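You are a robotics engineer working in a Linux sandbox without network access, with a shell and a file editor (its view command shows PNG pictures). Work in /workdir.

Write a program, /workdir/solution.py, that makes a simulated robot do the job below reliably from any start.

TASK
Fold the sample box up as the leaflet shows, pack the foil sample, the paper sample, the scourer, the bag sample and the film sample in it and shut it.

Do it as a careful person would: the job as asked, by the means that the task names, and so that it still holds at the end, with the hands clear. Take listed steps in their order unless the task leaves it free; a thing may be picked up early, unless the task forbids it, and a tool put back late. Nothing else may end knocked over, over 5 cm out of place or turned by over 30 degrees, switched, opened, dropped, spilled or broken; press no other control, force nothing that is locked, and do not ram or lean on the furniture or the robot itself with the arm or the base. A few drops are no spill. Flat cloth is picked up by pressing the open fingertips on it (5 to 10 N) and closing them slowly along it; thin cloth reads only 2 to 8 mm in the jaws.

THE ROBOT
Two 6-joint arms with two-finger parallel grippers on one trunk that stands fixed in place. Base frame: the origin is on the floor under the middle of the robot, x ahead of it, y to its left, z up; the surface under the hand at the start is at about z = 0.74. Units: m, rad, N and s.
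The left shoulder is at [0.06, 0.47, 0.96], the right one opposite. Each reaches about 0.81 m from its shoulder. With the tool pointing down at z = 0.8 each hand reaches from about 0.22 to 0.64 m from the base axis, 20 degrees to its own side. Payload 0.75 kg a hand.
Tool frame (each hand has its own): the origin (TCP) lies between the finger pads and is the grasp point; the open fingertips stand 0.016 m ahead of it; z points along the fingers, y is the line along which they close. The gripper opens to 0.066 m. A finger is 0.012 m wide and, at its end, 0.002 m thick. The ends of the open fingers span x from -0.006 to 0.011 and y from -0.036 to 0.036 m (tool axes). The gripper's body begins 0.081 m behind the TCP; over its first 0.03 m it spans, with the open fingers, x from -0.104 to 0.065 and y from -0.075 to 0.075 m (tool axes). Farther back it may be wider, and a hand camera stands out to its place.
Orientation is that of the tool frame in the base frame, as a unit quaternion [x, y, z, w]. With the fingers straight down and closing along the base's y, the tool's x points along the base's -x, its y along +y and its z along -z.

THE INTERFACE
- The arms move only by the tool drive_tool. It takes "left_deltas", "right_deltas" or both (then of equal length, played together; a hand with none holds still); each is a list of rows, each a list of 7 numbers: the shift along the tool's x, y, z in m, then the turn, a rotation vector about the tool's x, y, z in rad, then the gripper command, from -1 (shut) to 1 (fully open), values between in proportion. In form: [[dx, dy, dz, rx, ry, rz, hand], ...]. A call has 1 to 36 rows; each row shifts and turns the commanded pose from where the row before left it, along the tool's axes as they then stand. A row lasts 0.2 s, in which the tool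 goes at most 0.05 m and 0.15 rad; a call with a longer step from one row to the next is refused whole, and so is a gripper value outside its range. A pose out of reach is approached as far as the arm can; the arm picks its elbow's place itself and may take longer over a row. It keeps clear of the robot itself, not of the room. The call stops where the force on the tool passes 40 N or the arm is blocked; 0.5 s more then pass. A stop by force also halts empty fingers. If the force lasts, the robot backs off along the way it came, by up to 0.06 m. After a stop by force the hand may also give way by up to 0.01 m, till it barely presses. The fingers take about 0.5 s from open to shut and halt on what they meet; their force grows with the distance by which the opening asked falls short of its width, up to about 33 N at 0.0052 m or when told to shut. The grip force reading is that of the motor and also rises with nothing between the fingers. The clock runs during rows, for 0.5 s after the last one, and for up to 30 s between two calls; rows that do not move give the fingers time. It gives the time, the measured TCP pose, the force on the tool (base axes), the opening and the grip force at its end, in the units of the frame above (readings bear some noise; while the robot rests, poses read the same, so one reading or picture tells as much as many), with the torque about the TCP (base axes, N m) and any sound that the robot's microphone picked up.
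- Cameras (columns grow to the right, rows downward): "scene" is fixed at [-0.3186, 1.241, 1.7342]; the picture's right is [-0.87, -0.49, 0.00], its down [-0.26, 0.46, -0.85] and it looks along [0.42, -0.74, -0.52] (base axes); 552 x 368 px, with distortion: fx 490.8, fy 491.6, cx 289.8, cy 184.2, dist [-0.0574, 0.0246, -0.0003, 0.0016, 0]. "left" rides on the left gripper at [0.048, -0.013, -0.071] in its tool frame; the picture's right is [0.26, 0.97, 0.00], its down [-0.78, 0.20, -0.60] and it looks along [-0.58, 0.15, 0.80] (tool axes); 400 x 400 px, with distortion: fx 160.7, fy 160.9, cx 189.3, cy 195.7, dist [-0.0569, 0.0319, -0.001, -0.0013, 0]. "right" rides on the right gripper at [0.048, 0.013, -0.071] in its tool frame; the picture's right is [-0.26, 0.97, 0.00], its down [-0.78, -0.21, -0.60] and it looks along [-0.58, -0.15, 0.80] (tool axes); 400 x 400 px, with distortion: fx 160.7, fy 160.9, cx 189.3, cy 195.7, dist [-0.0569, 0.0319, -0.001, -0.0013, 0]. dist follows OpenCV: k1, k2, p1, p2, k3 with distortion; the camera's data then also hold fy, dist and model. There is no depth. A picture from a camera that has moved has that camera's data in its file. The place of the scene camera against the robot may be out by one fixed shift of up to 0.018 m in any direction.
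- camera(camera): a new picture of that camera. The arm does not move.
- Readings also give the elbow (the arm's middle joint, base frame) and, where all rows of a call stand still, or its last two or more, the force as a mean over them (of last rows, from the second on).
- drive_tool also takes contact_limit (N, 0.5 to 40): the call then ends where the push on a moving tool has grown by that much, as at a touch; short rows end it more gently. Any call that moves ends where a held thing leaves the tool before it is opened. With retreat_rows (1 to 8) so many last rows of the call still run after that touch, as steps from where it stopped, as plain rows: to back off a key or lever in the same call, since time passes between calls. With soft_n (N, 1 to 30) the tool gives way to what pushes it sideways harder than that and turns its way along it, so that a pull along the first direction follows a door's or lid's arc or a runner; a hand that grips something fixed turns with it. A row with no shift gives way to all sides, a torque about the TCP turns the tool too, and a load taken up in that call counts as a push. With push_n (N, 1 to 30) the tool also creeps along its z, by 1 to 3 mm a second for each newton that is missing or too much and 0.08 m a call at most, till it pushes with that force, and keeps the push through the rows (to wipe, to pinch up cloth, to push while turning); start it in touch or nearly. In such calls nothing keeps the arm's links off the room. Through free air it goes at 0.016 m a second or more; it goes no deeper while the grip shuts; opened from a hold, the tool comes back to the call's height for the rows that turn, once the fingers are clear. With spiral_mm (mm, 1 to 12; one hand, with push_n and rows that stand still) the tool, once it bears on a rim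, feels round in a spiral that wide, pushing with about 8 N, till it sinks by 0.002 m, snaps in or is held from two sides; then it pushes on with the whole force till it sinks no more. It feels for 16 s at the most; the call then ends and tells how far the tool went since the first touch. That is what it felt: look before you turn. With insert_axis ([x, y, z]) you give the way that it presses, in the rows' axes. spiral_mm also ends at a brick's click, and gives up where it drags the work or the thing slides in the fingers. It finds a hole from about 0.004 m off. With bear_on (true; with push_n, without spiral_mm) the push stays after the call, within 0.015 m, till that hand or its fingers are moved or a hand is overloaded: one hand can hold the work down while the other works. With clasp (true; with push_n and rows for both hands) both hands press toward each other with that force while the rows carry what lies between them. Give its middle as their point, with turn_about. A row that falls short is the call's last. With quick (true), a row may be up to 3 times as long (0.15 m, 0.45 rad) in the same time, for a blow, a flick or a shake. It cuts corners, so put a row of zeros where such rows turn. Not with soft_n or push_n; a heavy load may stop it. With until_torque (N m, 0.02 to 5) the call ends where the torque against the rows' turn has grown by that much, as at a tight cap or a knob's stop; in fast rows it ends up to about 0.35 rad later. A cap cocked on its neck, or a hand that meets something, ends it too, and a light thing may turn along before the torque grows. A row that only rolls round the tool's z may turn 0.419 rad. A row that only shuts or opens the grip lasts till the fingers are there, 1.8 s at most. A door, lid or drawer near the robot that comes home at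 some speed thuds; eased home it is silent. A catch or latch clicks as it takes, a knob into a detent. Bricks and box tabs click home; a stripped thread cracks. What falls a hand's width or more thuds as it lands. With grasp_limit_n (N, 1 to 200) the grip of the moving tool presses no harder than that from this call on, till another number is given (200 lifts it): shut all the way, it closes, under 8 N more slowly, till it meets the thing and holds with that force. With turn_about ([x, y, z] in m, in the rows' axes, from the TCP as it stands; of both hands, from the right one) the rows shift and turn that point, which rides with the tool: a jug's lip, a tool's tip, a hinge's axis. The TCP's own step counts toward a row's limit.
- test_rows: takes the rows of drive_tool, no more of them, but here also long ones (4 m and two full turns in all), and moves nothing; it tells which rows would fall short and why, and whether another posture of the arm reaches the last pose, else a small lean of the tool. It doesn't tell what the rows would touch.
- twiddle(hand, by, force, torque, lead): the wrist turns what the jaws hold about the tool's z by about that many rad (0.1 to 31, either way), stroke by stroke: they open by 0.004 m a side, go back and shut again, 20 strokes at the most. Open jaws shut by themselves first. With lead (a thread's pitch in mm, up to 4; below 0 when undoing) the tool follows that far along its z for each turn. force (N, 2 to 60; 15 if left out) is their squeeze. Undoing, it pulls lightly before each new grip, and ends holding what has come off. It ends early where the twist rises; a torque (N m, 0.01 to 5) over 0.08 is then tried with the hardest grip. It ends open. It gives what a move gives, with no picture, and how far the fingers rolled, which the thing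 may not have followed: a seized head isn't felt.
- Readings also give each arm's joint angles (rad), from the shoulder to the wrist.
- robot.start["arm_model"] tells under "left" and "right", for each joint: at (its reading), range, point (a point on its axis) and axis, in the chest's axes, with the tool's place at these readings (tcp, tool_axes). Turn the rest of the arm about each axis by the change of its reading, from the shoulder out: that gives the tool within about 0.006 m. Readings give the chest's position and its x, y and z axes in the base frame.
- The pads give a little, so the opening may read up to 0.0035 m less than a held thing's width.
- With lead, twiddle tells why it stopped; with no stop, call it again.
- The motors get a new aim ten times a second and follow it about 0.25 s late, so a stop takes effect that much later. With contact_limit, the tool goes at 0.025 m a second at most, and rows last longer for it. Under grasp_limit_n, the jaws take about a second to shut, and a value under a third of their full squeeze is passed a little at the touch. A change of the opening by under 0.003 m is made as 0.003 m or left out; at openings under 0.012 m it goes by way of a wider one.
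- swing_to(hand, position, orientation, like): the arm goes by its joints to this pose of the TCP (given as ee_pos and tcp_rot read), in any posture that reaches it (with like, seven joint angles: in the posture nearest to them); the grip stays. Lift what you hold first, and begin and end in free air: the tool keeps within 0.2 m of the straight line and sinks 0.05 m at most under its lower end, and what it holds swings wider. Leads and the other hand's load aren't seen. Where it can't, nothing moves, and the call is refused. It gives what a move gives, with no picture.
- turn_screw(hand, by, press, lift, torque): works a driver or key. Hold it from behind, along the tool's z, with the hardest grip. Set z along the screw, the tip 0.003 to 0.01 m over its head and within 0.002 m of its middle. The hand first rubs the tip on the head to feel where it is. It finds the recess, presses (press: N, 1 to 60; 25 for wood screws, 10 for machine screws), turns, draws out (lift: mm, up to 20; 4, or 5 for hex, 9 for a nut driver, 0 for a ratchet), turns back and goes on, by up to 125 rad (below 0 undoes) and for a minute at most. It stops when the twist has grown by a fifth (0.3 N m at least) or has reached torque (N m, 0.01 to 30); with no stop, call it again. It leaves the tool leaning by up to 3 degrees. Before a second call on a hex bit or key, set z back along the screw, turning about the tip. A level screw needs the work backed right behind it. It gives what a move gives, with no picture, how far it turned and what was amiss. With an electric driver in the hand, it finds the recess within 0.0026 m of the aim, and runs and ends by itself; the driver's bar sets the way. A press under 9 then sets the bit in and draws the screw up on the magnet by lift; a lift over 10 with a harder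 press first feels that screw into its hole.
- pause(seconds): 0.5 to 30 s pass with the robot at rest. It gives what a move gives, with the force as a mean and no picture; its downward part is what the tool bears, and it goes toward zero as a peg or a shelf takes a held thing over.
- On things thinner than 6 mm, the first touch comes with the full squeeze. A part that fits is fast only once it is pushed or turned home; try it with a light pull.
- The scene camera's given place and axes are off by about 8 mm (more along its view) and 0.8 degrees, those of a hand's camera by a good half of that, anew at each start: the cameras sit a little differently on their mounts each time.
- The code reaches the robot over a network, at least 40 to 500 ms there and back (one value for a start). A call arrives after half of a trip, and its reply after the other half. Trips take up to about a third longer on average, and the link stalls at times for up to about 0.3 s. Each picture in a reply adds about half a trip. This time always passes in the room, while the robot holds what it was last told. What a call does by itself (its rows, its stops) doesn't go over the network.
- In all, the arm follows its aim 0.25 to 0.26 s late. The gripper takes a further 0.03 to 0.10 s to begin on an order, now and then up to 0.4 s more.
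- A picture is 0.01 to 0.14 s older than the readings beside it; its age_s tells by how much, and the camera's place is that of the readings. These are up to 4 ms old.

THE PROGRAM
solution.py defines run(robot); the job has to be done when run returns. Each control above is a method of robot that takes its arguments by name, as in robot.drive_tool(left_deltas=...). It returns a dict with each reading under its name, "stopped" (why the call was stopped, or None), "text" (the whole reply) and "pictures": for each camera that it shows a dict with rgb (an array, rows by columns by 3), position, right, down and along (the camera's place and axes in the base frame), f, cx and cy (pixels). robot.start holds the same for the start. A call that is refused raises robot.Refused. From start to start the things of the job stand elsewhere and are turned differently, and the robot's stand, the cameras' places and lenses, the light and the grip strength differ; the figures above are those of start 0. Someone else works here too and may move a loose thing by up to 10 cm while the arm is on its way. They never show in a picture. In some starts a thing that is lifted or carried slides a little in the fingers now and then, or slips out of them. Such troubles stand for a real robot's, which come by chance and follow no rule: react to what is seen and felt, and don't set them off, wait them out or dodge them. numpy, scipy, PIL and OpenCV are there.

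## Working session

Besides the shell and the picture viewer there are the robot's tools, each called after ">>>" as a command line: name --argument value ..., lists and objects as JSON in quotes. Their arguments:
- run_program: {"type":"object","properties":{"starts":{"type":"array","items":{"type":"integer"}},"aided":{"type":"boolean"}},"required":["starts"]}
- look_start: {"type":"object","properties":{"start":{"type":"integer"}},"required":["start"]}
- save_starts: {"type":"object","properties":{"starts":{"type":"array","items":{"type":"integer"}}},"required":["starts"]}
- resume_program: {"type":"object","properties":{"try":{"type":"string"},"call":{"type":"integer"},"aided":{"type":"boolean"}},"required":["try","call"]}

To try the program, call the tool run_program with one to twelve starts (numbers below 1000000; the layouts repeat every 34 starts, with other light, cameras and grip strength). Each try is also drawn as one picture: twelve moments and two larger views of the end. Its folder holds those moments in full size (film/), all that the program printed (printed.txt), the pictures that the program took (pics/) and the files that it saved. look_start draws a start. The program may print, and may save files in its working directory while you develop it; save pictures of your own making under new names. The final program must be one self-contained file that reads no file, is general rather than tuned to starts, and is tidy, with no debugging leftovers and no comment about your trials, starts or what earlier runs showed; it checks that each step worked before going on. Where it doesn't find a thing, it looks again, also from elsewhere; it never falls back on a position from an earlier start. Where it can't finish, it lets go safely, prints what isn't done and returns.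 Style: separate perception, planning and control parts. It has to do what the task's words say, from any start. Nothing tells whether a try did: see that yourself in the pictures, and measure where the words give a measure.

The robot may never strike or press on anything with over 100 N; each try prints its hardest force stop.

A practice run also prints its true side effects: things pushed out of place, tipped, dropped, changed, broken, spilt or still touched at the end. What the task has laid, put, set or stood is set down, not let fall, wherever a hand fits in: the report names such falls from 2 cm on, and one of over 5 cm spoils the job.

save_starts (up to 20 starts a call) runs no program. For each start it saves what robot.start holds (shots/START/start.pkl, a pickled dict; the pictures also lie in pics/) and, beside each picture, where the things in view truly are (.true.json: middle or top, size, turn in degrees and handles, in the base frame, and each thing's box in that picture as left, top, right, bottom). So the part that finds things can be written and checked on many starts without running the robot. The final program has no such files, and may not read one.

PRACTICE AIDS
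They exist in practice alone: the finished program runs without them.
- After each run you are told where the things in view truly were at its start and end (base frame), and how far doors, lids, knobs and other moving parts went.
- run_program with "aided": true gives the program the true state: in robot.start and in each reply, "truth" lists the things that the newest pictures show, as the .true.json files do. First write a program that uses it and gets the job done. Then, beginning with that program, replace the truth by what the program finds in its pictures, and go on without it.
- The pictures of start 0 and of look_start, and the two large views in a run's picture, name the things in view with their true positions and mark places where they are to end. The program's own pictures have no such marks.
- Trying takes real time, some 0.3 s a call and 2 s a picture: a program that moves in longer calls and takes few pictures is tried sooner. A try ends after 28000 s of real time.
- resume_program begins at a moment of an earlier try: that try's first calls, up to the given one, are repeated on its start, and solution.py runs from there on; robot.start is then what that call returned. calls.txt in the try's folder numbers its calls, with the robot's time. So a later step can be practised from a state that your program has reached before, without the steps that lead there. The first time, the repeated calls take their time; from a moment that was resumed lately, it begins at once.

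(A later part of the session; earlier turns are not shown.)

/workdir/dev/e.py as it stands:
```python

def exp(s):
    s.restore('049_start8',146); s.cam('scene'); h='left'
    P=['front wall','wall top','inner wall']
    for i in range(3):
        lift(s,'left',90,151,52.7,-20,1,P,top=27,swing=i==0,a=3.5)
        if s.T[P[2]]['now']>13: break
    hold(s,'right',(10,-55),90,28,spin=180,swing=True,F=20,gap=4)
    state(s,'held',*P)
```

```bash
cd /workdir; ls; wc -l dev/*.py; cat mk.sh rep.sh
```

```text
dev
mk.sh
pics
rep.sh
runs
shots
solution.py
start0
tmp
   63 dev/base.py
   33 dev/bundle.py
   38 dev/bundle2.py
   34 dev/dry.py
    9 dev/e.py
   72 dev/flat.py
  224 dev/h1.py
   85 dev/h2.py
   15 dev/lib0.py
   17 dev/mont.py
   23 dev/rect.py
   29 dev/tmpl.py
  642 total
cat dev/base.py dev/h1.py dev/h2.py dev/e.py > solution.py
d=$(ls -d /workdir/runs/* | tail -1); cat $d/out.txt; python3 /workdir/dev/mont.py $(basename $d) ${1:-4} ${2:-1} $3 $4 $5 $6 $7 $8 $9
```

```bash
cd /workdir; cat dev/base.py; cat dev/h1.py
```

```text
import numpy as np, cv2, pickle, time
from scipy.spatial.transform import Rotation as Rot
from scipy.ndimage import map_coordinates
np.set_printoptions(precision=3,suppress=True,linewidth=200)
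TABLE=0.74
def rot(axis,deg):
    a=np.radians(deg); c,s=np.cos(a),np.sin(a)
    if axis=='x': return np.array([[1,0,0],[0,c,-s],[0,s,c]])
    if axis=='y': return np.array([[c,0,s],[0,1,0],[-s,0,c]])
    return np.array([[c,-s,0],[s,c,0],[0,0,1.]])
def expm(w): return cv2.Rodrigues(np.asarray(w,float))[0]
def logm(R): return Rot.from_matrix(R).as_rotvec()
def frame(R=None,p=(0,0,0)):
    T=np.eye(4); T[:3,3]=p
    if R is not None: T[:3,:3]=R
    return T
def inv(T): return frame(T[:3,:3].T,-T[:3,:3].T@T[:3,3])
def apply(T,P): return np.asarray(P)@T[:3,:3].T+T[:3,3]
DOWN=np.diag([-1.,1,-1])
SIGN={'left':-1,'right':1}
SHOULDER={'left':np.array([0.06,0.47,0.96]),'right':np.array([0.06,-0.47,0.96])}
UPPER=np.array([0.05955,0,0.3]); FORE=0.3; HAND=0.1998
LIM=np.array([[-3.054,3.054],[-1.815,1.2217],[0.035,3.106],[-3.054,3.054],[-1.8326,2.199],[-3.054,3.054]])
def _ry(a): c,s=np.cos(a),np.sin(a); return np.array([[c,0,s],[0,1,0],[-s,0,c]])
def _rz(a): c,s=np.cos(a),np.sin(a); return np.array([[c,-s,0],[s,c,0],[0,0,1.]])
def chain(h,q):
    s=SIGN[h]; R1=_rz(s*q[0]); p0=SHOULDER[h]
    p1=p0+R1@_ry(q[1])@UPPER; R3=R1@_ry(q[1]+q[2]); p2=p1+FORE*R3[:,2]
    R4=R3@_rz(s*q[3]); R=R4@_ry(q[4])@_rz(s*q[5])
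    axes=np.array([s*R1[:,2],R1[:,1],R1[:,1],s*R3[:,2],R4[:,1],s*R[:,2]])
    return frame(R,p2+HAND*R[:,2]),np.array([p0,p0,p1,p2,p2,p2]),axes
def fk(h,q): return chain(h,q)[0]
def jac(h,q):
    T,P,A=chain(h,q); return np.vstack([np.cross(A,T[:3,3]-P).T,A.T])
def ik(h,T,near=None):
    s=SIGN[h]; w=T[:3,3]-HAND*T[:3,2]-SHOULDER[h]; d=np.linalg.norm(w); u=np.linalg.norm(UPPER)
    if d>u+FORE-1e-4: return None
    az=np.arctan2(w[1],w[0]); off=np.arctan2(UPPER[0],UPPER[2])
    bend=np.arccos(np.clip((d*d-u*u-FORE**2)/(2*u*FORE),-1,1))
    a1=np.arctan2(np.hypot(w[0],w[1]),w[2])-np.arctan2(FORE*np.sin(bend),u+FORE*np.cos(bend))
    M=(_rz(az)@_ry(a1+bend)).T@T[:3,:3]
    sols=[]
    for k in (1,-1):
        q=np.array([s*az,a1-off,bend+off,s*np.arctan2(k*M[1,2],k*M[0,2]),k*np.arccos(np.clip(M[2,2],-1,1)),s*np.arctan2(k*M[2,1],-k*M[2,0])])
        sols.append(q)
    if near is None: return sols[0]
    return min(sols,key=lambda q:np.abs(q-near).max())
def margin(q): return -1 if q is None else min((q-LIM[:,0]).min(),(LIM[:,1]-q).min())
def pose(r,h): return frame(Rot.from_quat(r[h+'_tcp_rot']).as_matrix(),r[h+'_ee_pos'])
def joints(r,h): return np.delete(np.array(r[h+'_joint angles']),2)
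def rows_to(T0,T1,g,n):
    R=T0[:3,:3]; w=logm(R.T@T1[:3,:3])/n; d=(T1[:3,3]-T0[:3,3])/n; out=[]
    for i in range(n):
        out.append([float(v) for v in np.r_[R.T@d,w,g]]); R=R@expm(w)
    return out
def nrows(T0,T1,step=0.04,turn=0.13):
    return int(max(1,np.ceil(np.linalg.norm(T1[:3,3]-T0[:3,3])/step),np.ceil(np.linalg.norm(logm(T0[:3,:3].T@T1[:3,:3]))/turn)))
def cam_frame(c):
    R=np.array([c['right'],c['down'],c['along']],float).T; U,_,V=np.linalg.svd(R); return frame(U@V,c['position'])
def project(c,q):
    z=np.maximum(q[...,2],1e-3); x=np.clip(q[...,0]/z,-2,2);y=np.clip(q[...,1]/z,-2,2)
    k1,k2,p1,p2,k3=c['dist']; r2=x*x+y*y; s=1+k1*r2+k2*r2*r2+k3*r2**3
    return np.stack([c['f']*(x*s+2*p1*x*y+p2*(r2+2*x*x))+c['cx'],c['fy']*(y*s+p1*(r2+2*y*y)+2*p2*x*y)+c['cy']],-1)
CAL8={'left':np.r_[np.radians([0.8,-0.1,0,-3.5,1.6,-4.9,.1,0,0]),.0055,-.0031,-.003,np.radians([.4,-.1,-.2]),.0047,-.0059,-.0014],
 'right':np.r_[np.radians([1.2,0,-.6,-4,-2.3,-3.4,.7,0,0]),.0027,-.0001,.0023,np.radians([-.4,.3,.1]),-.0104,.0017,-.0002]}
def mount(h):
    s=-SIGN[h]; return cam_frame(dict(right=[.2563*s,.9666,0],down=[-.7763,.2052*s,-.596],along=[-.576,.1528*s,.803],position=[.0477,-.0126*s,-.0712]))
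def aim(az,lean,spin=0,side=0):
    """fingers point toward azimuth az, leaning lean deg from straight down; spin about the fingers"""
    return rot('z',az)@rot('x',side)@rot('y',-lean)@DOWN@rot('z',spin)
KP=np.array([200,245,245,60,85,15.])
def grav(h,q):
    T,P,A=chain(h,q)
    pts=[(0.5*(P[1]+P[2]),0.8,1),(0.5*(P[2]+P[3]),0.9,2),(P[3]+0.07*T[:3,2],0.8,4)]
    return np.array([sum(np.cross(p-P[j],[0,0,-9.8*m])@A[j] for p,m,k in pts if k>=j or k==4) for j in range(6)])
def lead(h,q,z,F=np.zeros(3)):
    G=grav(h,q); tau=jac(h,q)[:3].T@F
    bias=np.array([0,-5.5-2.4*G[1],-4.7,-20*G[3],-1.2-12*G[4],0]); fr=np.array([2.8,7.5+1.6*abs(G[1]-tau[1]),7.5,2.8,4.4,2.8])
    if F.any(): fr*=0.6
    return (bias+z*fr)/1000+tau/KP
def interp(T0,T1,t): return frame(T0[:3,:3]@expm(t*logm(T0[:3,:3].T@T1[:3,:3])),T0[:3,3]*(1-t)+T1[:3,3]*t)
class H:
    def __init__(s,robot,cal=CAL8):
        s.robot=robot; s.r=robot.start; s.cal=cal; s.cmd={h:pose(s.r,h) for h in SIGN}; s.g={h:1 if s.r[h+'_finger_gap']>0.06 else -1 for h in SIGN}; s.log=[]; s.T={}; s.note(s.r); s.out=open('out.txt','w'); s.goal={h:s.true(h) for h in SIGN}
        s.z={h:np.zeros(6) for h in SIGN}; s.qd={h:s.q(h) for h in SIGN}; s.F={h:np.zeros(3) for h in SIGN}; s.trim={h:np.zeros(6) for h in SIGN}; s.n0=0
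    def restore(s,run,n):
        L=pickle.load(open('/workdir/runs/%s/log.pkl'%run,'rb')); e=[e for e in L if e[4]==n][0]
        s.cmd,s.g,s.goal,s.z,s.qd,s.F,s.trim,T=e[3]; s.T={**T,**s.T}; s.n0=n; s.r=[x for x in L if x[4]<=n and 'time' in x[2]][-1][2]
    def p(s,*a): print(*a,file=s.out,flush=True)
    def note(s,r):
        for t in r.get('truth',[]): s.T[t['name'].replace('sample box ','')]=t
        s.fresh=[t['name'].replace('sample box ','') for t in r.get('truth',[])]
    def base(s,h):
        x=s.cal[h]; S=frame(p=SHOULDER[h]); return S@frame(expm(x[12:15]),x[15:18])@inv(S)
    def q(s,h): return joints(s.r,h)
    def true(s,h): return s.base(h)@fk(h,s.q(h)+s.cal[h][:6])
    def motor(s,h,T,near):
        q=ik(h,inv(s.base(h))@T,near)
        if q is None or margin(q-s.cal[h][:6])<0.01: raise Exception('unreachable %s %s %s'%(h,T[:3,3],q))
        return q-s.cal[h][:6]
    def call(s,name,**k):
        import copy
        r=getattr(s.robot,name)(**k); s.note(r)
        if 'time' in r: s.r=r
        s.log.append((name,k,r,copy.deepcopy((s.cmd,s.g,s.goal,s.z,s.qd,s.F,s.trim,s.T)),s.n0+len(s.log)+1)); return r
    def cam(s,*hs):
        for h in hs: s.call('camera',camera=h)
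    def swing(s,h,T,like=None):
        q=s.motor(h,T,like); C=fk(h,q); s.z[h]=np.sign(q-s.q(h)); s.cmd[h]=C; s.goal[h]=T; s.qd[h]=q; s.F[h]=np.zeros(3); s.trim[h]=np.zeros(6)
        r=s.call('swing_to',hand=h,position=C[:3,3].tolist(),orientation=Rot.from_matrix(C[:3,:3]).as_quat().tolist(),like=np.insert(q,2,0).tolist())
        if r['stopped']: raise Exception(r['stopped'])
    def move(s,left=None,right=None,gl=None,gr=None,fl=None,fr=None,step=0.028,turn=0.1,wait=0,**kw):
        W={h:(w if isinstance(w,list) else [w]) for h,w in (('left',left),('right',right)) if w is not None}
        for h,g,f in (('left',gl,fl),('right',gr,fr)):
            if g is not None: s.g[h]=g
            if f is not None: s.F[h]=np.array(f,float)
            if (g is not None or f is not None) and h not in W: W[h]=[s.goal[h]]
        path={h:[] for h in W}
        for i in range(max(len(w) for w in W.values())):
            C={h:W[h][min(i,len(W[h])-1)] for h in W}; n=max(nrows(s.goal[h],C[h],step,turn) for h in W)
            for h in W: path[h]+=[interp(s.goal[h],C[h],(k+1)/n) for k in range(n)]; s.goal[h]=C[h]
        cs={h:[] for h in W}
        for h in W:
            for k,T in enumerate(path[h]):
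                q=s.motor(h,T,s.qd[h]); s.z[h]=np.clip(s.z[h]+(q-s.qd[h])/0.0015,-1,1)
                for qq in ([s.qd[h],q] if k==0 else [q]):
                    cs[h].append(fk(h,qq+lead(h,qq,s.z[h],s.F[h])+s.trim[h]))
                s.qd[h]=q
        rows={h:[] for h in W}
        for k in range(len(cs[list(W)[0]])):
            n=max(nrows(s.cmd[h],cs[h][k],0.048,0.145) for h in W)
            for h in W: rows[h]+=rows_to(s.cmd[h],cs[h][k],s.g[h],n); s.cmd[h]=cs[h][k]
        for h in W: rows[h]+=[[0]*6+[s.g[h]]]*wait
        N=len(rows[list(W)[0]])
        for i in range(0,N,36):
            r=s.call('drive_tool',**{h+'_deltas':rows[h][i:i+36] for h in W},**kw)
            if r['stopped'] or 'out of reach' in r['text']:
                s.p('STOP',r['stopped'],[l for l in r['text'].split('\n') if 'reach' in l])
                for h in W: s.cmd[h]=pose(r,h); s.qd[h]=s.q(h); s.goal[h]=s.true(h)
                if 'force' in (r['stopped'] or ''): raise Exception('force')
                break
        return r
    def settle(s,*hs,tol=0.0012,n=3):
        for i in range(n):
            bad=[h for h in hs if np.linalg.norm((s.true(h)-s.goal[h])[:3,3])>tol]
            if not bad: break
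            for h in bad: s.trim[h]+=0.8*(s.qd[h]-s.q(h)); s.qd[h]=s.q(h)
            s.move(**{h:s.goal[h] for h in bad})
    def box(s):
        b=s.T['sample box']; return frame(rot('z',(b['yaw']+360)%360-180),[*b['centre'][:2],TABLE])
    def show(s,tag,B,hands=SIGN,parts=(),y=0):
        t=''; f=lambda v,d=0:'('+' '.join('%.*f'%(d,x) for x in v)+')'
        for h in hands:
            T=s.true(h); t+=' %s tip%s err%s F%s g%.0f'%(h[0],f(apply(inv(B)@T,[0.0,y,0.016])*1000),f(B[:3,:3].T@(T-s.goal[h])[:3,3]*1000),f(B[:3,:3].T@s.r[h+'_ft_force']),s.r[h+'_finger_gap']*1000)
        b=s.T['sample box']; ab=lambda n:''.join(w[0] for w in n.split())+('d' if n=='lid' else '')
        s.p('#%d %s t%.0f'%(s.n0+len(s.log),tag,s.r['time']),t,'box',f(apply(inv(B),b['centre'])*1000),b['yaw'],b['tilt'],' '.join('%s=%.0f%s'%(ab(n),s.T[n]['now'],'' if n in s.fresh else '?') for n in parts if n in s.T),*[l for l in s.r['text'].split('\n') if 'sound' in l or 'heard' in l])
def run(robot):
    s=H(robot)
    try: exp(s)
    except Exception as e:
        if type(robot).__name__=='Mock': raise
        s.p('EXC',e); s.cam('scene','left','right')
    finally: pickle.dump(s.log,open('log.pkl','wb'))
def tip(B,p,R,y=0,x=0.0):
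    R=B[:3,:3]@R; return frame(R,apply(B,np.array(p)/1000)-R@[x,y,0.016])
def straddle(B,out,p,phi,beta,gap,flip,ref='in'):
    """p=(outward,along,z) mm of the inner ('in') or outer finger's lowest tip corner; phi raises the outer finger; beta leans about the closing axis"""
    L=B@frame(rot('z',out)); y=np.array([flip,0,0.]); z=np.array([0,0,-1.]); R0=np.array([np.cross(y,z),y,z]).T
    R=rot('y',-phi)@rot('x',beta)@R0
    xc=0.0085 if R[2,0]<-0.02 else (-0.0005 if R[2,0]>0.02 else 0.004)
    return tip(L,p,R,(-1 if ref=='in' else 1)*flip*(gap+1)/2000,xc)
def G(gap): return float(np.clip(gap/33-1,-1,1))

def path(s,h,items,F=None,wait=0,**kw):
    """items: (pose,gap mm) one per row"""
    if F is not None: s.F[h]=np.array(F,float)
    rows=[]
    for k,(T,gap) in enumerate(items):
        q=s.motor(h,T,s.qd[h]); s.z[h]=np.clip(s.z[h]+(q-s.qd[h])/0.0015,-1,1)
        C=fk(h,q+lead(h,q,s.z[h],s.F[h])+s.trim[h]); s.qd[h]=q; s.goal[h]=T; s.g[h]=G(gap)
        rows+=rows_to(s.cmd[h],C,s.g[h],nrows(s.cmd[h],C,0.048,0.145)); s.cmd[h]=C
    rows+=[[0]*6+[s.g[h]]]*wait
    for i in range(0,len(rows),36):
        r=s.call('drive_tool',**{h+'_deltas':rows[i:i+36]},**kw)
        if r['stopped'] or 'out of reach' in r['text']:
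            s.p('STOP',r['stopped'],[l for l in r['text'].split('\n') if 'reach' in l]); s.cmd[h]=pose(r,h); s.qd[h]=s.q(h); s.goal[h]=s.true(h)
            if 'force' in (r['stopped'] or ''): raise Exception('force')
            break
    return r
H.path=path

def land(s,h,P,zs,gap=66):
    for i,z in enumerate(zs):
        s.move(**{h:P(z)},step=0.025 if i==0 else 0.006)
        if i<len(zs)-1: s.trim[h]+=0.8*(s.qd[h]-s.q(h)); s.qd[h]=s.q(h)
def hold(s,h,p,az,lean,spin=0,F=14,swing=False,gap=60):
    B=s.box(); R=aim(az,lean,spin); P=lambda z: tip(B,[p[0],p[1],z],R,0,0.0085 if R[2,0]<0 else -0.0005)
    s.g[h]=G(gap)
    if swing: s.swing(h,P(110))
    else: s.move(**{h:P(110)})
    s.move(**{h:P(3)},step=0.025); s.path(h,[(P(3),gap)],[0,0,-F]); return P
def unhold(s,h,z=0.09):
    T=s.true(h); s.path(h,[(s.goal[h],(s.g[h]+1)*33)],[0,0,0]); s.move(**{h:frame(p=[0,0,z])@s.goal[h]})
def rep(s,B,t,h,*parts):
    b=s.T['sample box']; s.p('#%d'%(s.n0+len(s.log)),t,'F',np.round(s.r[h+'_ft_force']),'g%.1f/%.0f'%(s.r[h+'_finger_gap']*1000,s.r[h+'_grasp_force']),[s.T[p]['now'] if p in s.fresh else None for p in parts],np.round(apply(inv(B),b['centre'])*1000),b['yaw'],b['tilt'],*[l for l in s.r['text'].split('\n') if 'sound' in l or 'heard' in l])
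def spheres(T,gap,h=None,q=None):
    L=[]
    for k in (1,-1):
        y=gap/2
        L+=[(4,k*(y+2),11,5.5),(4,k*(y+4),0,8),(3,k*(y+7),-14,12),(3,k*(y+10),-30,17)]+[(x,k*(y+12),z,17) for x in (-10,14) for z in (-48,-66)]
    L+=[(x,y,-88,16) for x in (-12,12) for y in np.linspace(-62,62,7)]
    L+=[(55,0,-82,24),(33,0,-90,20),(-70,0,-108,28),(-95,0,-120,30),(-45,0,-100,22),(-12,0,-125,36),(-12,0,-160,36),(0,0,-200,40)]
    L=np.array(L)/1000; P=apply(T,L[:,:3]); r=L[:,3]
    if q is not None:
        J=chain(h,q)[1]; P=np.vstack([P]+[J[3]+(J[2]-J[3])*t for t in np.linspace(.1,1,8)]); r=np.r_[r,[0.036]*8]
    return P,r
def apart(s):
    (P,r),(Q,t)=[spheres(s.true(h),s.r[h+'_finger_gap']*1000,h,s.q(h)) for h in SIGN]
    return (np.linalg.norm(P[:,None]-Q,axis=2)-r[:,None]-t).min()*1000
def rep(s,B,t,h,*parts):
    b=s.T['sample box']; s.p('#%d'%(s.n0+len(s.log)),t,'F',np.round(s.r[h+'_ft_force']),'g%.1f/%.0f'%(s.r[h+'_finger_gap']*1000,s.r[h+'_grasp_force']),[s.T[p]['now'] if p in s.fresh else None for p in parts],np.round(apply(inv(B),b['centre'])*1000),b['yaw'],b['tilt'],'ap%.0f'%apart(s),'tip',np.round(apply(inv(B)@s.true(h),[0.004,0,.016])*1000),*[l for l in s.r['text'].split('\n') if 'sound' in l or 'heard' in l])
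PARK={'left':frame(aim(-30,10,0),[0.36,0.33,0.98]),'right':frame(aim(30,10,0),[0.36,-0.33,0.98])}
def park(s,h): s.swing(h,PARK[h])
def state(s,t,*parts,h=None):
    b=s.T['sample box']; ab=lambda n:''.join(w[0] for w in n.split())+('d' if n=='lid' else '')
    x=''
    if h: x=' %s(%.0f %.0f %.0f) g%.0f F(%.0f %.0f %.0f) ap%.0f'%(h[0],*apply(inv(s.box())@s.true(h),[.004,0,.016])*1000,s.r[h+'_finger_gap']*1000,*s.r[h+'_ft_force'],apart(s))
    s.p('#%d %s t%.0f'%(s.n0+len(s.log),t,s.r['time']),'[%.0f %.0f %.0f %.0f/%.0f]'%(b['centre'][0]*1000,b['centre'][1]*1000,b['centre'][2]*1000-740,b['yaw']%360-180,b['tilt']),' '.join('%s=%.0f%s'%(ab(n),s.T[n]['now'],'' if n in s.fresh else '?') for n in parts if n in s.T)+x,*[l for l in s.r['text'].split('\n') if 'sound' in l or 'heard' in l])
def drag(s,x,y,yaw,pl=(0,60),pr=(0,-210),F=10):
    B=s.box(); G_=frame(rot('z',yaw),[x,y,TABLE]); p={'left':pl,'right':pr}
    P=lambda h,B,z: tip(B,[*p[h],z],DOWN,0,.004)
    for h in SIGN: s.g[h]=1; s.swing(h,P(h,B,90))
    s.move(left=P('left',B,3),right=P('right',B,3)); s.move(fl=[0,0,-F],fr=[0,0,-F])
    off={h:(s.true(h)-P(h,B,3))[:3,3]*[1,1,0] for h in SIGN}; W={h:frame(p=off[h])@P(h,G_,3) for h in SIGN}
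    s.move(**W,step=0.012,turn=0.04); state(s,'drag')
    if type(s.robot).__name__=='Mock': s.T['sample box'].update(centre=[x,y,.741],yaw=yaw-180)
    for i in range(2):
        e={h:(W[h]-s.true(h))[:3,3]*[1,1,0] for h in SIGN}
        if max(np.linalg.norm(v) for v in e.values())<0.004: break
        s.move(**{h:frame(p=np.clip(e[h],-.01,.01))@s.goal[h] for h in SIGN},step=0.008); state(s,'drag')
    for h in SIGN: s.goal[h]=s.true(h); s.qd[h]=s.q(h)
    s.move(fl=[0,0,0],fr=[0,0,0]); s.move(**{h:frame(p=[0,0,.09])@s.goal[h] for h in SIGN}); state(s,'drag')
def lift(s,h,out,hinge,w,along,flip,parts,lim=8,press=20,clear=3,top=39,swing=True,phi0=-2.8,bias=0,floor=0.01):
    B=s.box(); a=67-clear-w; s.trim[h]*=0; o=(B@frame(rot('z',out)))[:3,0]
    def P(z,phi,gap=64): return straddle(B,out,[hinge-a,along,z],phi,0,gap,flip)
    s.g[h]=1
    if swing: s.swing(h,P(110,phi0,66))
    land(s,h,lambda z:P(z,phi0,66),(22,11,3))
    s.path(h,[(P(3,phi0,66),66)],[0,0,-press])
    s.path(h,[(P(3,phi0),0)],wait=4,grasp_limit_n=lim*.65); log=['%.1f'%(s.r[h+'_finger_gap']*1000)]
    g=floor or w
    for ps in ((-1,1,3,5,7.5,10,12.5,15),np.arange(18,30.1,3),np.arange(33,top+.1,3)):
        if not len(ps): continue
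        s.path(h,[(P(3+2*np.sin(np.radians(max(p,0))),p),g) for p in ps],np.array([0,0,-press*(1 if ps[0]<10 else .9 if ps[0]<25 else .8)])-bias*o,grasp_limit_n=lim)
        log.append('%g: g%.1f/%.0f %s F%.0f'%(ps[-1],s.r[h+'_finger_gap']*1000,s.r[h+'_grasp_force'],'/'.join('%.0f'%s.T[n]['now'] for n in parts),np.linalg.norm(s.r[h+'_ft_force'])))
    s.path(h,[(P(6,top),g),(P(11,top),66),(P(16,top),66),(P(26,top),66)],[0,0,0]); s.move(**{h:P(80,0)}); state(s,' | '.join(log),*parts)
def fix(s,h,gain=0.8):
    s.trim[h]+=gain*(s.qd[h]-s.q(h)); s.qd[h]=s.q(h)
def sweep(s,h,out,hinge,w,along,beta,flip,parts,phi=-5,pre=5,end=(-36,17),swing=False):
    B=s.box(); th=np.radians(s.T[parts[0]]['now']); s.trim[h]*=0; s.g[h]=1; k=w/55.4
    def Q(u,z,phi=phi): return straddle(B,out,[hinge+u,along,z],phi,beta,66,flip,'out')
    r=lambda t: state(s,t,*parts,h=h)
    z0=max(w*np.sin(th)-13,3+66*np.sin(np.radians(max(phi,0))))
    if swing: s.swing(h,Q(w+8,80))
    else: s.move(**{h:Q(w+8,70)})
    land(s,h,lambda z:Q(w+8,z),(30,z0))
    s.move(**{h:[Q(w*np.cos(th)-pre,z0)]+[Q(w*np.cos(t)-pre,max(z0,min(w*np.sin(t)-13,30*k))) for t in np.radians([25,35,45,60]) if t>th]},step=0.008); r('60')
    fix(s,h,0.6); s.move(**{h:[Q(0,32*k),Q(-20*k,37*k),Q(-31*k,29*k)]},step=0.015); r('140')
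    for i in range(3): fix(s,h); s.move(**{h:Q(end[0]*k,end[1]*k)},step=0.01); r('end')
    s.trim[h]*=0; s.move(**{h:[Q(-22*k,42*k),Q(8,44*k),Q(14,85)]},step=0.025); r('off')
def ear(s,h,sx,sy,flip,part,side,beta=22,z=10,swing=False):
    """sx: +1 far, sy: +1 front"""
    B=s.box(); out=0 if sx>0 else 180; s.trim[h]*=0; s.g[h]=1
    def A(u,v,z=z,gap=66,ref='in'): return straddle(B,out,[107.5+u,sx*sy*(85.6+v),z],0,-beta*sx*sy,gap,flip,ref),gap
    O=lambda u,v,z=z,gap=44: A(u,v,z,gap,'out')
    r=lambda t: state(s,t,part,side,h=h)
    s.g[h]=G(44)
    if swing: s.swing(h,O(24,46,95)[0])
    else: s.move(**{h:O(24,46,95)[0]})
    land(s,h,lambda z:O(24,46,z)[0],(50,z)); r('down')
    s.path(h,[O(*p) for p in ((12,46),(0,46),(-12,44),(-23,38),(-33,28),(-40,16),(-42,4))]); r('90')
    fix(s,h,.6); s.path(h,[O(*p) for p in ((-42,-4),(-41,-10))]); r('110')
    s.trim[h]*=0; s.path(h,[O(*p) for p in ((-42,10),(-42,30),(-42,55),(-20,58),(0,58),(14,58))]); r('back')
    s.path(h,[A(*p,z,56) for p in ((-33,42),(-34,28),(-38,15),(-40,2))]); r('90')
    fix(s,h,.6); s.path(h,[A(*p) for p in ((-39,-9),(-36,-19),(-34,-27))]); r('130')
    fix(s,h,.6); s.path(h,[A(u,v,z,g) for u,v,g in ((-30,-32,56),(-27,-34,44),(-24,-35,32),(-20,-35,22))],wait=4,grasp_limit_n=12); r('crimp'); s.cam('scene')
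    s.trim[h]*=0; s.path(h,[A(u,v,zz,g) for u,v,zz,g in ((-28,-32,z,50),(-38,-20,z,66),(-44,0,z,66),(-42,18,z,66),(-42,24,45,66),(-42,24,75,66),(-42,24,100,66))]); r('off')
```

```bash
cd /workdir; cat dev/h2.py; cat dev/e.py; cat dev/dry.py
```

```text
def lift(s,h,out,hinge,w,along,flip,parts,lim=8,press=20,clear=3,top=30,swing=True,phi0=-2.8,rise=0):
    B=s.box(); a=67-clear-w; s.trim[h]*=0
    def P(z,phi,gap=64): return straddle(B,out,[hinge-a,along,z],phi,0,gap,flip)
    s.g[h]=1
    if swing: s.swing(h,P(100,phi0,66))
    land(s,h,lambda z:P(z,phi0,66),(20,3))
    s.path(h,[(P(3,phi0,66),66)],[0,0,-press]); g=50
    s.path(h,[(P(3,phi0),g)],wait=3,grasp_limit_n=lim*.65); log=['%.1f'%(s.r[h+'_finger_gap']*1000)]
    for ps in ((-1,1,3,5,7.5,10,12.5,15),np.arange(18,min(top,30)+.1,3),np.arange(33,top+.1,3)):
        if not len(ps): continue
        s.path(h,[(P(3+2*np.sin(np.radians(max(p,0))),p),g) for p in ps],np.array([0,0,-press]),grasp_limit_n=lim)
        log.append('%g: g%.1f/%.0f %s F%.0f'%(ps[-1],s.r[h+'_finger_gap']*1000,s.r[h+'_grasp_force'],'/'.join('%.0f'%s.T[n]['now'] for n in parts),np.linalg.norm(s.r[h+'_ft_force'])))
        if s.r[h+'_finger_gap']<0.052: break
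    top=ps[-1] if len(ps) else top
    s.path(h,[(P(6,top),g),(P(10,top),g),(P(14,top),66),(P(20,top),66),(P(30,top),66)],[0,0,0]); s.move(**{h:P(70,0)}); state(s,' | '.join(log),*parts)
def other(h): return 'left' if h=='right' else 'right'
def sweep(s,h,out,hinge,w,along,beta,flip,parts,phi=-5,phi1=None,pre=5,end=(-36,17),swing=False,n=3):
    B=s.box(); th=np.radians(s.T[parts[0]]['now']); s.trim[h]*=0; s.g[h]=1; k=w/55.4; H0=s.true(other(h)); phi1=phi if phi1 is None else phi1
    def Q(u,z,phi=phi): return straddle(B,out,[hinge+u,along,z],phi,beta,66,flip,'out')
    def r(t):
        D=s.true(other(h))@inv(H0); e=apply(D,B[:3,3])-B[:3,3]; d=(s.true(other(h))-H0)[:3,3]
        state(s,t+' hold(%.0f %.0f)'%(d[0]*1000,d[1]*1000),*parts,h=h)
    z0=max(w*np.sin(th)-13,1.5)
    if swing: s.swing(h,Q(w+8,80))
    else: s.move(**{h:Q(w+8,70)})
    land(s,h,lambda z:Q(w+8,z),(22,z0)); r('down')
    u0=w*np.cos(th)-pre+(w*np.sin(th)-z0)*np.tan(np.radians(phi))
    s.move(**{h:[Q(u0,z0)]},step=0.008); r('in')
    s.move(**{h:[Q(w*np.cos(t)-pre+13*np.sin(np.radians(phi)),max(z0,min(w*np.sin(t)-13,30*k))) for t in np.radians([25,35,45,60]) if t>th]},step=0.008); r('60')
    fix(s,h,0.6); s.move(**{h:[Q(0,34*k,(phi+phi1)/2),Q(-20*k,38*k,phi1),Q(-31*k,30*k,phi1)]},step=0.015); r('140')
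    for i in range(n): fix(s,h); s.move(**{h:Q(end[0]*k,end[1]*k,phi1)},step=0.01); r('end')
    s.trim[h]*=0; s.move(**{h:[Q(-22*k,42*k,phi1),Q(8,44*k,phi1),Q(14,85,phi1)]},step=0.025); r('off')
def sweep(s,h,out,hinge,w,along,beta,flip,parts,phi=-5,pre=5,goal=144,swing=False,n=4):
    B=s.box(); th=np.radians(s.T[parts[0]]['now']); s.trim[h]*=0; s.g[h]=1; k=w/55.4; L=B@frame(rot('z',out))
    def Q(u,z,phi=phi): return straddle(B,out,[hinge+u,along,z],phi,beta,66,flip,'out')
    def angle():
        T=s.true(h); p=apply(inv(L)@T,[0.004,np.sign(T[:3,1]@L[:3,0])*.0335,.016])*1000; u,z=p[0]-hinge,p[2]-1.5
        return np.degrees(np.arctan2(z,u)+np.arcsin(2.5/np.hypot(u,z)))
    r=lambda t: state(s,t+' a%.0f'%angle(),*parts,h=h)
    z0=max(w*np.sin(th)-13,2)
    if swing: s.swing(h,Q(w+8,80))
    else: s.move(**{h:Q(w+8,70)})
    land(s,h,lambda z:Q(w+8,z),(25,z0))
    s.move(**{h:[Q(w*np.cos(th)-pre,z0)]+[Q(w*np.cos(t)-pre,max(z0,min(w*np.sin(t)-13,30*k))) for t in np.radians([25,35,45,60]) if t>th]},step=0.008); r('60')
    fix(s,h,0.6); s.move(**{h:[Q(0,32*k),Q(-20*k,37*k),Q(-33*k,30*k)]},step=0.015); r('140')
    for i in range(n):
        if angle()>goal-2.5: break
        fix(s,h); t=np.radians(goal-3); s.move(**{h:Q(44*k*np.cos(t),44*k*np.sin(t)+1.5)},step=0.01); r('end')
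    s.trim[h]*=0; s.move(**{h:[Q(-22*k,42*k),Q(8,44*k),Q(14,85)]},step=0.025); r('off')
def roll(s,h='left',X=10,start=True):
    P=['front wall','wall top','inner wall','left side','right side','left front ear','right front ear']
    B=s.box(); r=lambda t: state(s,t,*P,h=h)
    Q=lambda y,z,phi=-40,g=66: (straddle(B,90,[y,X,z],phi,0,g,1,'out'),g)
    f=np.radians(s.T['front wall']['now']); s.trim[h]*=0; s.g[h]=1
    W=lambda a,r=45: (89+r*np.cos(a)+2*np.sin(a),max(2,1.5+r*np.sin(a)-2*np.cos(a)))
    y0=89+58*np.cos(f)+12; z0=max(2,W(f)[1]-4)
    s.move(left=[Q(y0+25,110)[0],Q(y0+25,40)[0]]); land(s,h,lambda z:Q(y0,z)[0],(z0+10,z0)); r('down')
    s.move(left=[Q(W(f)[0]+3,z0)[0]]+[Q(*W(a))[0] for a in np.radians([20,32,45,58,70]) if a>f],step=0.008); r('70')
    fix(s,h,.8); s.move(left=[Q(*W(np.radians(80)))[0],Q(*W(np.radians(86)))[0]],step=0.006); r('86')
    fix(s,h,.6); s.move(left=[Q(93,45)[0]],step=0.006); r('88'); s.cam('scene')
    s.path(h,[Q(93,45,p,g) for p,g in ((-35,60),(-30,56),(-24,53),(-18,53),(-12,53))]); r('A1')
    fix(s,h,.6); s.path(h,[Q(93,z,p,g) for z,p,g in ((44,-6,53),(42,0,53),(36,0,53),(30,0,50))]); r('A2')
    fix(s,h,.6); s.path(h,[Q(92,z,0,g) for z,g in ((26,44),(24,38),(22,32),(20,26))],wait=2,grasp_limit_n=20); r('A3')
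    s.path(h,[(Q(91,18,0,12)[0],0)],wait=5,grasp_limit_n=33); r('pinch'); s.p([l for l in s.r['text'].split('\n') if not l.startswith(('left','right','chest'))])
    s.path(h,[(s.goal[h],40)],wait=3); r('open'); s.cam('scene')
def lift(s,h,out,hinge,w,along,flip,parts,lim=8,press=22,clear=3,top=30,swing=True,phi0=-2.8,a=None):
    B=s.box(); a=67-clear-w if a is None else a; s.trim[h]*=0; g0=a+w+clear-1; g=a+w-14
    def P(z,phi,gap=a+w): return straddle(B,out,[hinge-a,along,z],phi,0,gap,flip)
    s.g[h]=G(g0)
    if swing: s.swing(h,P(100,phi0,g0))
    land(s,h,lambda z:P(z,phi0,g0),(20,9,3))
    s.path(h,[(P(3,phi0,g0),g0)],[0,0,-press])
    ya=lambda: apply(inv(s.box()@frame(rot('z',out)))@s.true(h),[0.004,-flip*(s.r[h+'_finger_gap']+.002)/2,.016])[0]*1000-hinge
    log=['A%.1f'%ya()]
    s.path(h,[(P(3,phi0),g)],wait=4,grasp_limit_n=lim*.65)
    for i in range(2):
        if s.r[h+'_grasp_force']<2.5: s.path(h,[(P(3,phi0),g)],wait=2)
    log+=['g%.1f/%.0f A%.1f'%(s.r[h+'_finger_gap']*1000,s.r[h+'_grasp_force'],ya())]
    for ps in ((-1,1,3,5,7.5,10,12.5,15),np.arange(18,min(top,30)+.1,3),np.arange(33,top+.1,3)):
        if not len(ps): continue
        s.path(h,[(P(3+2*np.sin(np.radians(max(p,0))),p),g) for p in ps],np.array([0,0,-press]),grasp_limit_n=lim); last=ps[-1]
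        log.append('%g: g%.1f/%.0f A%.1f %s F%.0f'%(ps[-1],s.r[h+'_finger_gap']*1000,s.r[h+'_grasp_force'],ya(),'/'.join('%.0f'%s.T[n]['now'] for n in parts),np.linalg.norm(s.r[h+'_ft_force'])))
        if s.r[h+'_finger_gap']*1000<g+2: break
    s.path(h,[(P(6,last),g),(P(10,last),g),(P(14,last),66),(P(20,last),66),(P(30,last),66)],[0,0,0]); s.move(**{h:P(60,0)}); state(s,' | '.join(log),*parts)

def exp(s):
    s.restore('049_start8',146); s.cam('scene'); h='left'
    P=['front wall','wall top','inner wall']
    for i in range(3):
        lift(s,'left',90,151,52.7,-20,1,P,top=27,swing=i==0,a=3.5)
        if s.T[P[2]]['now']>13: break
    hold(s,'right',(10,-55),90,28,spin=180,swing=True,F=20,gap=4)
    state(s,'held',*P)
"""dry run of solution.py on a kinematic mock: python3 dev/dry.py X Y YAW  (or RUN CALL to take the state from a log)"""
import sys,json,pickle,os,copy
src=open('/workdir/solution.py').read(); os.makedirs('/workdir/tmp/dry',exist_ok=True); os.chdir('/workdir/tmp/dry'); exec(src)
class Mock:
    class Refused(Exception): pass
    def __init__(s):
        st=pickle.load(open('/workdir/shots/8/start.pkl','rb')); T={}
        for k in ('scene','left','right'):
            for t in json.load(open(f'/workdir/shots/8/pics/000_{k}.true.json'))['things']: T[t['name']]=t
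        if len(sys.argv)==4: T['sample box']['centre']=[float(sys.argv[1]),float(sys.argv[2]),.741]; T['sample box']['yaw']=float(sys.argv[3])-180
        else:
            L=pickle.load(open('/workdir/runs/%s/log.pkl'%sys.argv[1],'rb')); n=int(sys.argv[2]); e=[e for e in L if e[4]==n][0]; st={**st,**[x for x in L if x[4]<=n and 'time' in x[2]][-1][2]}
            T.update({t['name']:t for t in e[3][7].values()})
        for n in ['front wall','wall top','inner wall','back wall','lid','lid flap']+[a+b for a in ('left ','right ') for b in ('side','front ear','back ear','lid wing')]: T.setdefault('sample box '+n,dict(name='sample box '+n,now=0))
        st['truth']=list(T.values()); s.start=st; s.r=dict(st); s.cmd={h:pose(st,h) for h in SIGN}; s.q={h:joints(st,h) for h in SIGN}; s.t=0; s.minap=9
    def put(s,h):
        q=ik(h,s.cmd[h],s.q[h])
        if q is None or margin(q)<0: print('MOCK out of reach',h,s.cmd[h][:3,3]); return
        s.q[h]=q; s.r[h+'_joint angles']=np.insert(q,2,0); s.r[h+'_ee_pos']=s.cmd[h][:3,3]; s.r[h+'_tcp_rot']=Rot.from_matrix(s.cmd[h][:3,:3]).as_quat()
    def rep(s): return {**s.r,'stopped':None,'text':'','time':s.t,'pictures':{}}
    def drive_tool(s,left_deltas=None,right_deltas=None,**k):
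        for h,rows in (('left',left_deltas),('right',right_deltas)):
            for r in rows or []:
                q0=s.q[h]; s.cmd[h]=s.cmd[h]@frame(expm(r[3:6]),r[:3]); s.put(h)
                if np.abs(s.q[h]-q0).max()>0.45: print('MOCK jump',h,np.round(s.q[h]-q0,2),np.round(s.q[h],2))
                s.r[h+'_finger_gap']=0.06 if 'grasp_limit_n' in k or (r[6]<-.99 and s.r[h+'_finger_gap']==0.06) else (r[6]+1)*.033
        s.t+=0.5+0.2*len(left_deltas or right_deltas); return s.rep()
    def swing_to(s,hand,position,orientation,like=None):
        s.cmd[hand]=frame(Rot.from_quat(orientation).as_matrix(),position)
        if like: s.q[hand]=np.delete(np.array(like),2)
        s.put(hand); s.t+=2; return s.rep()
    def camera(s,camera): return s.rep()
    def pause(s,seconds): return s.rep()
m=Mock(); run(m); print('dry ok',round(m.t))
```

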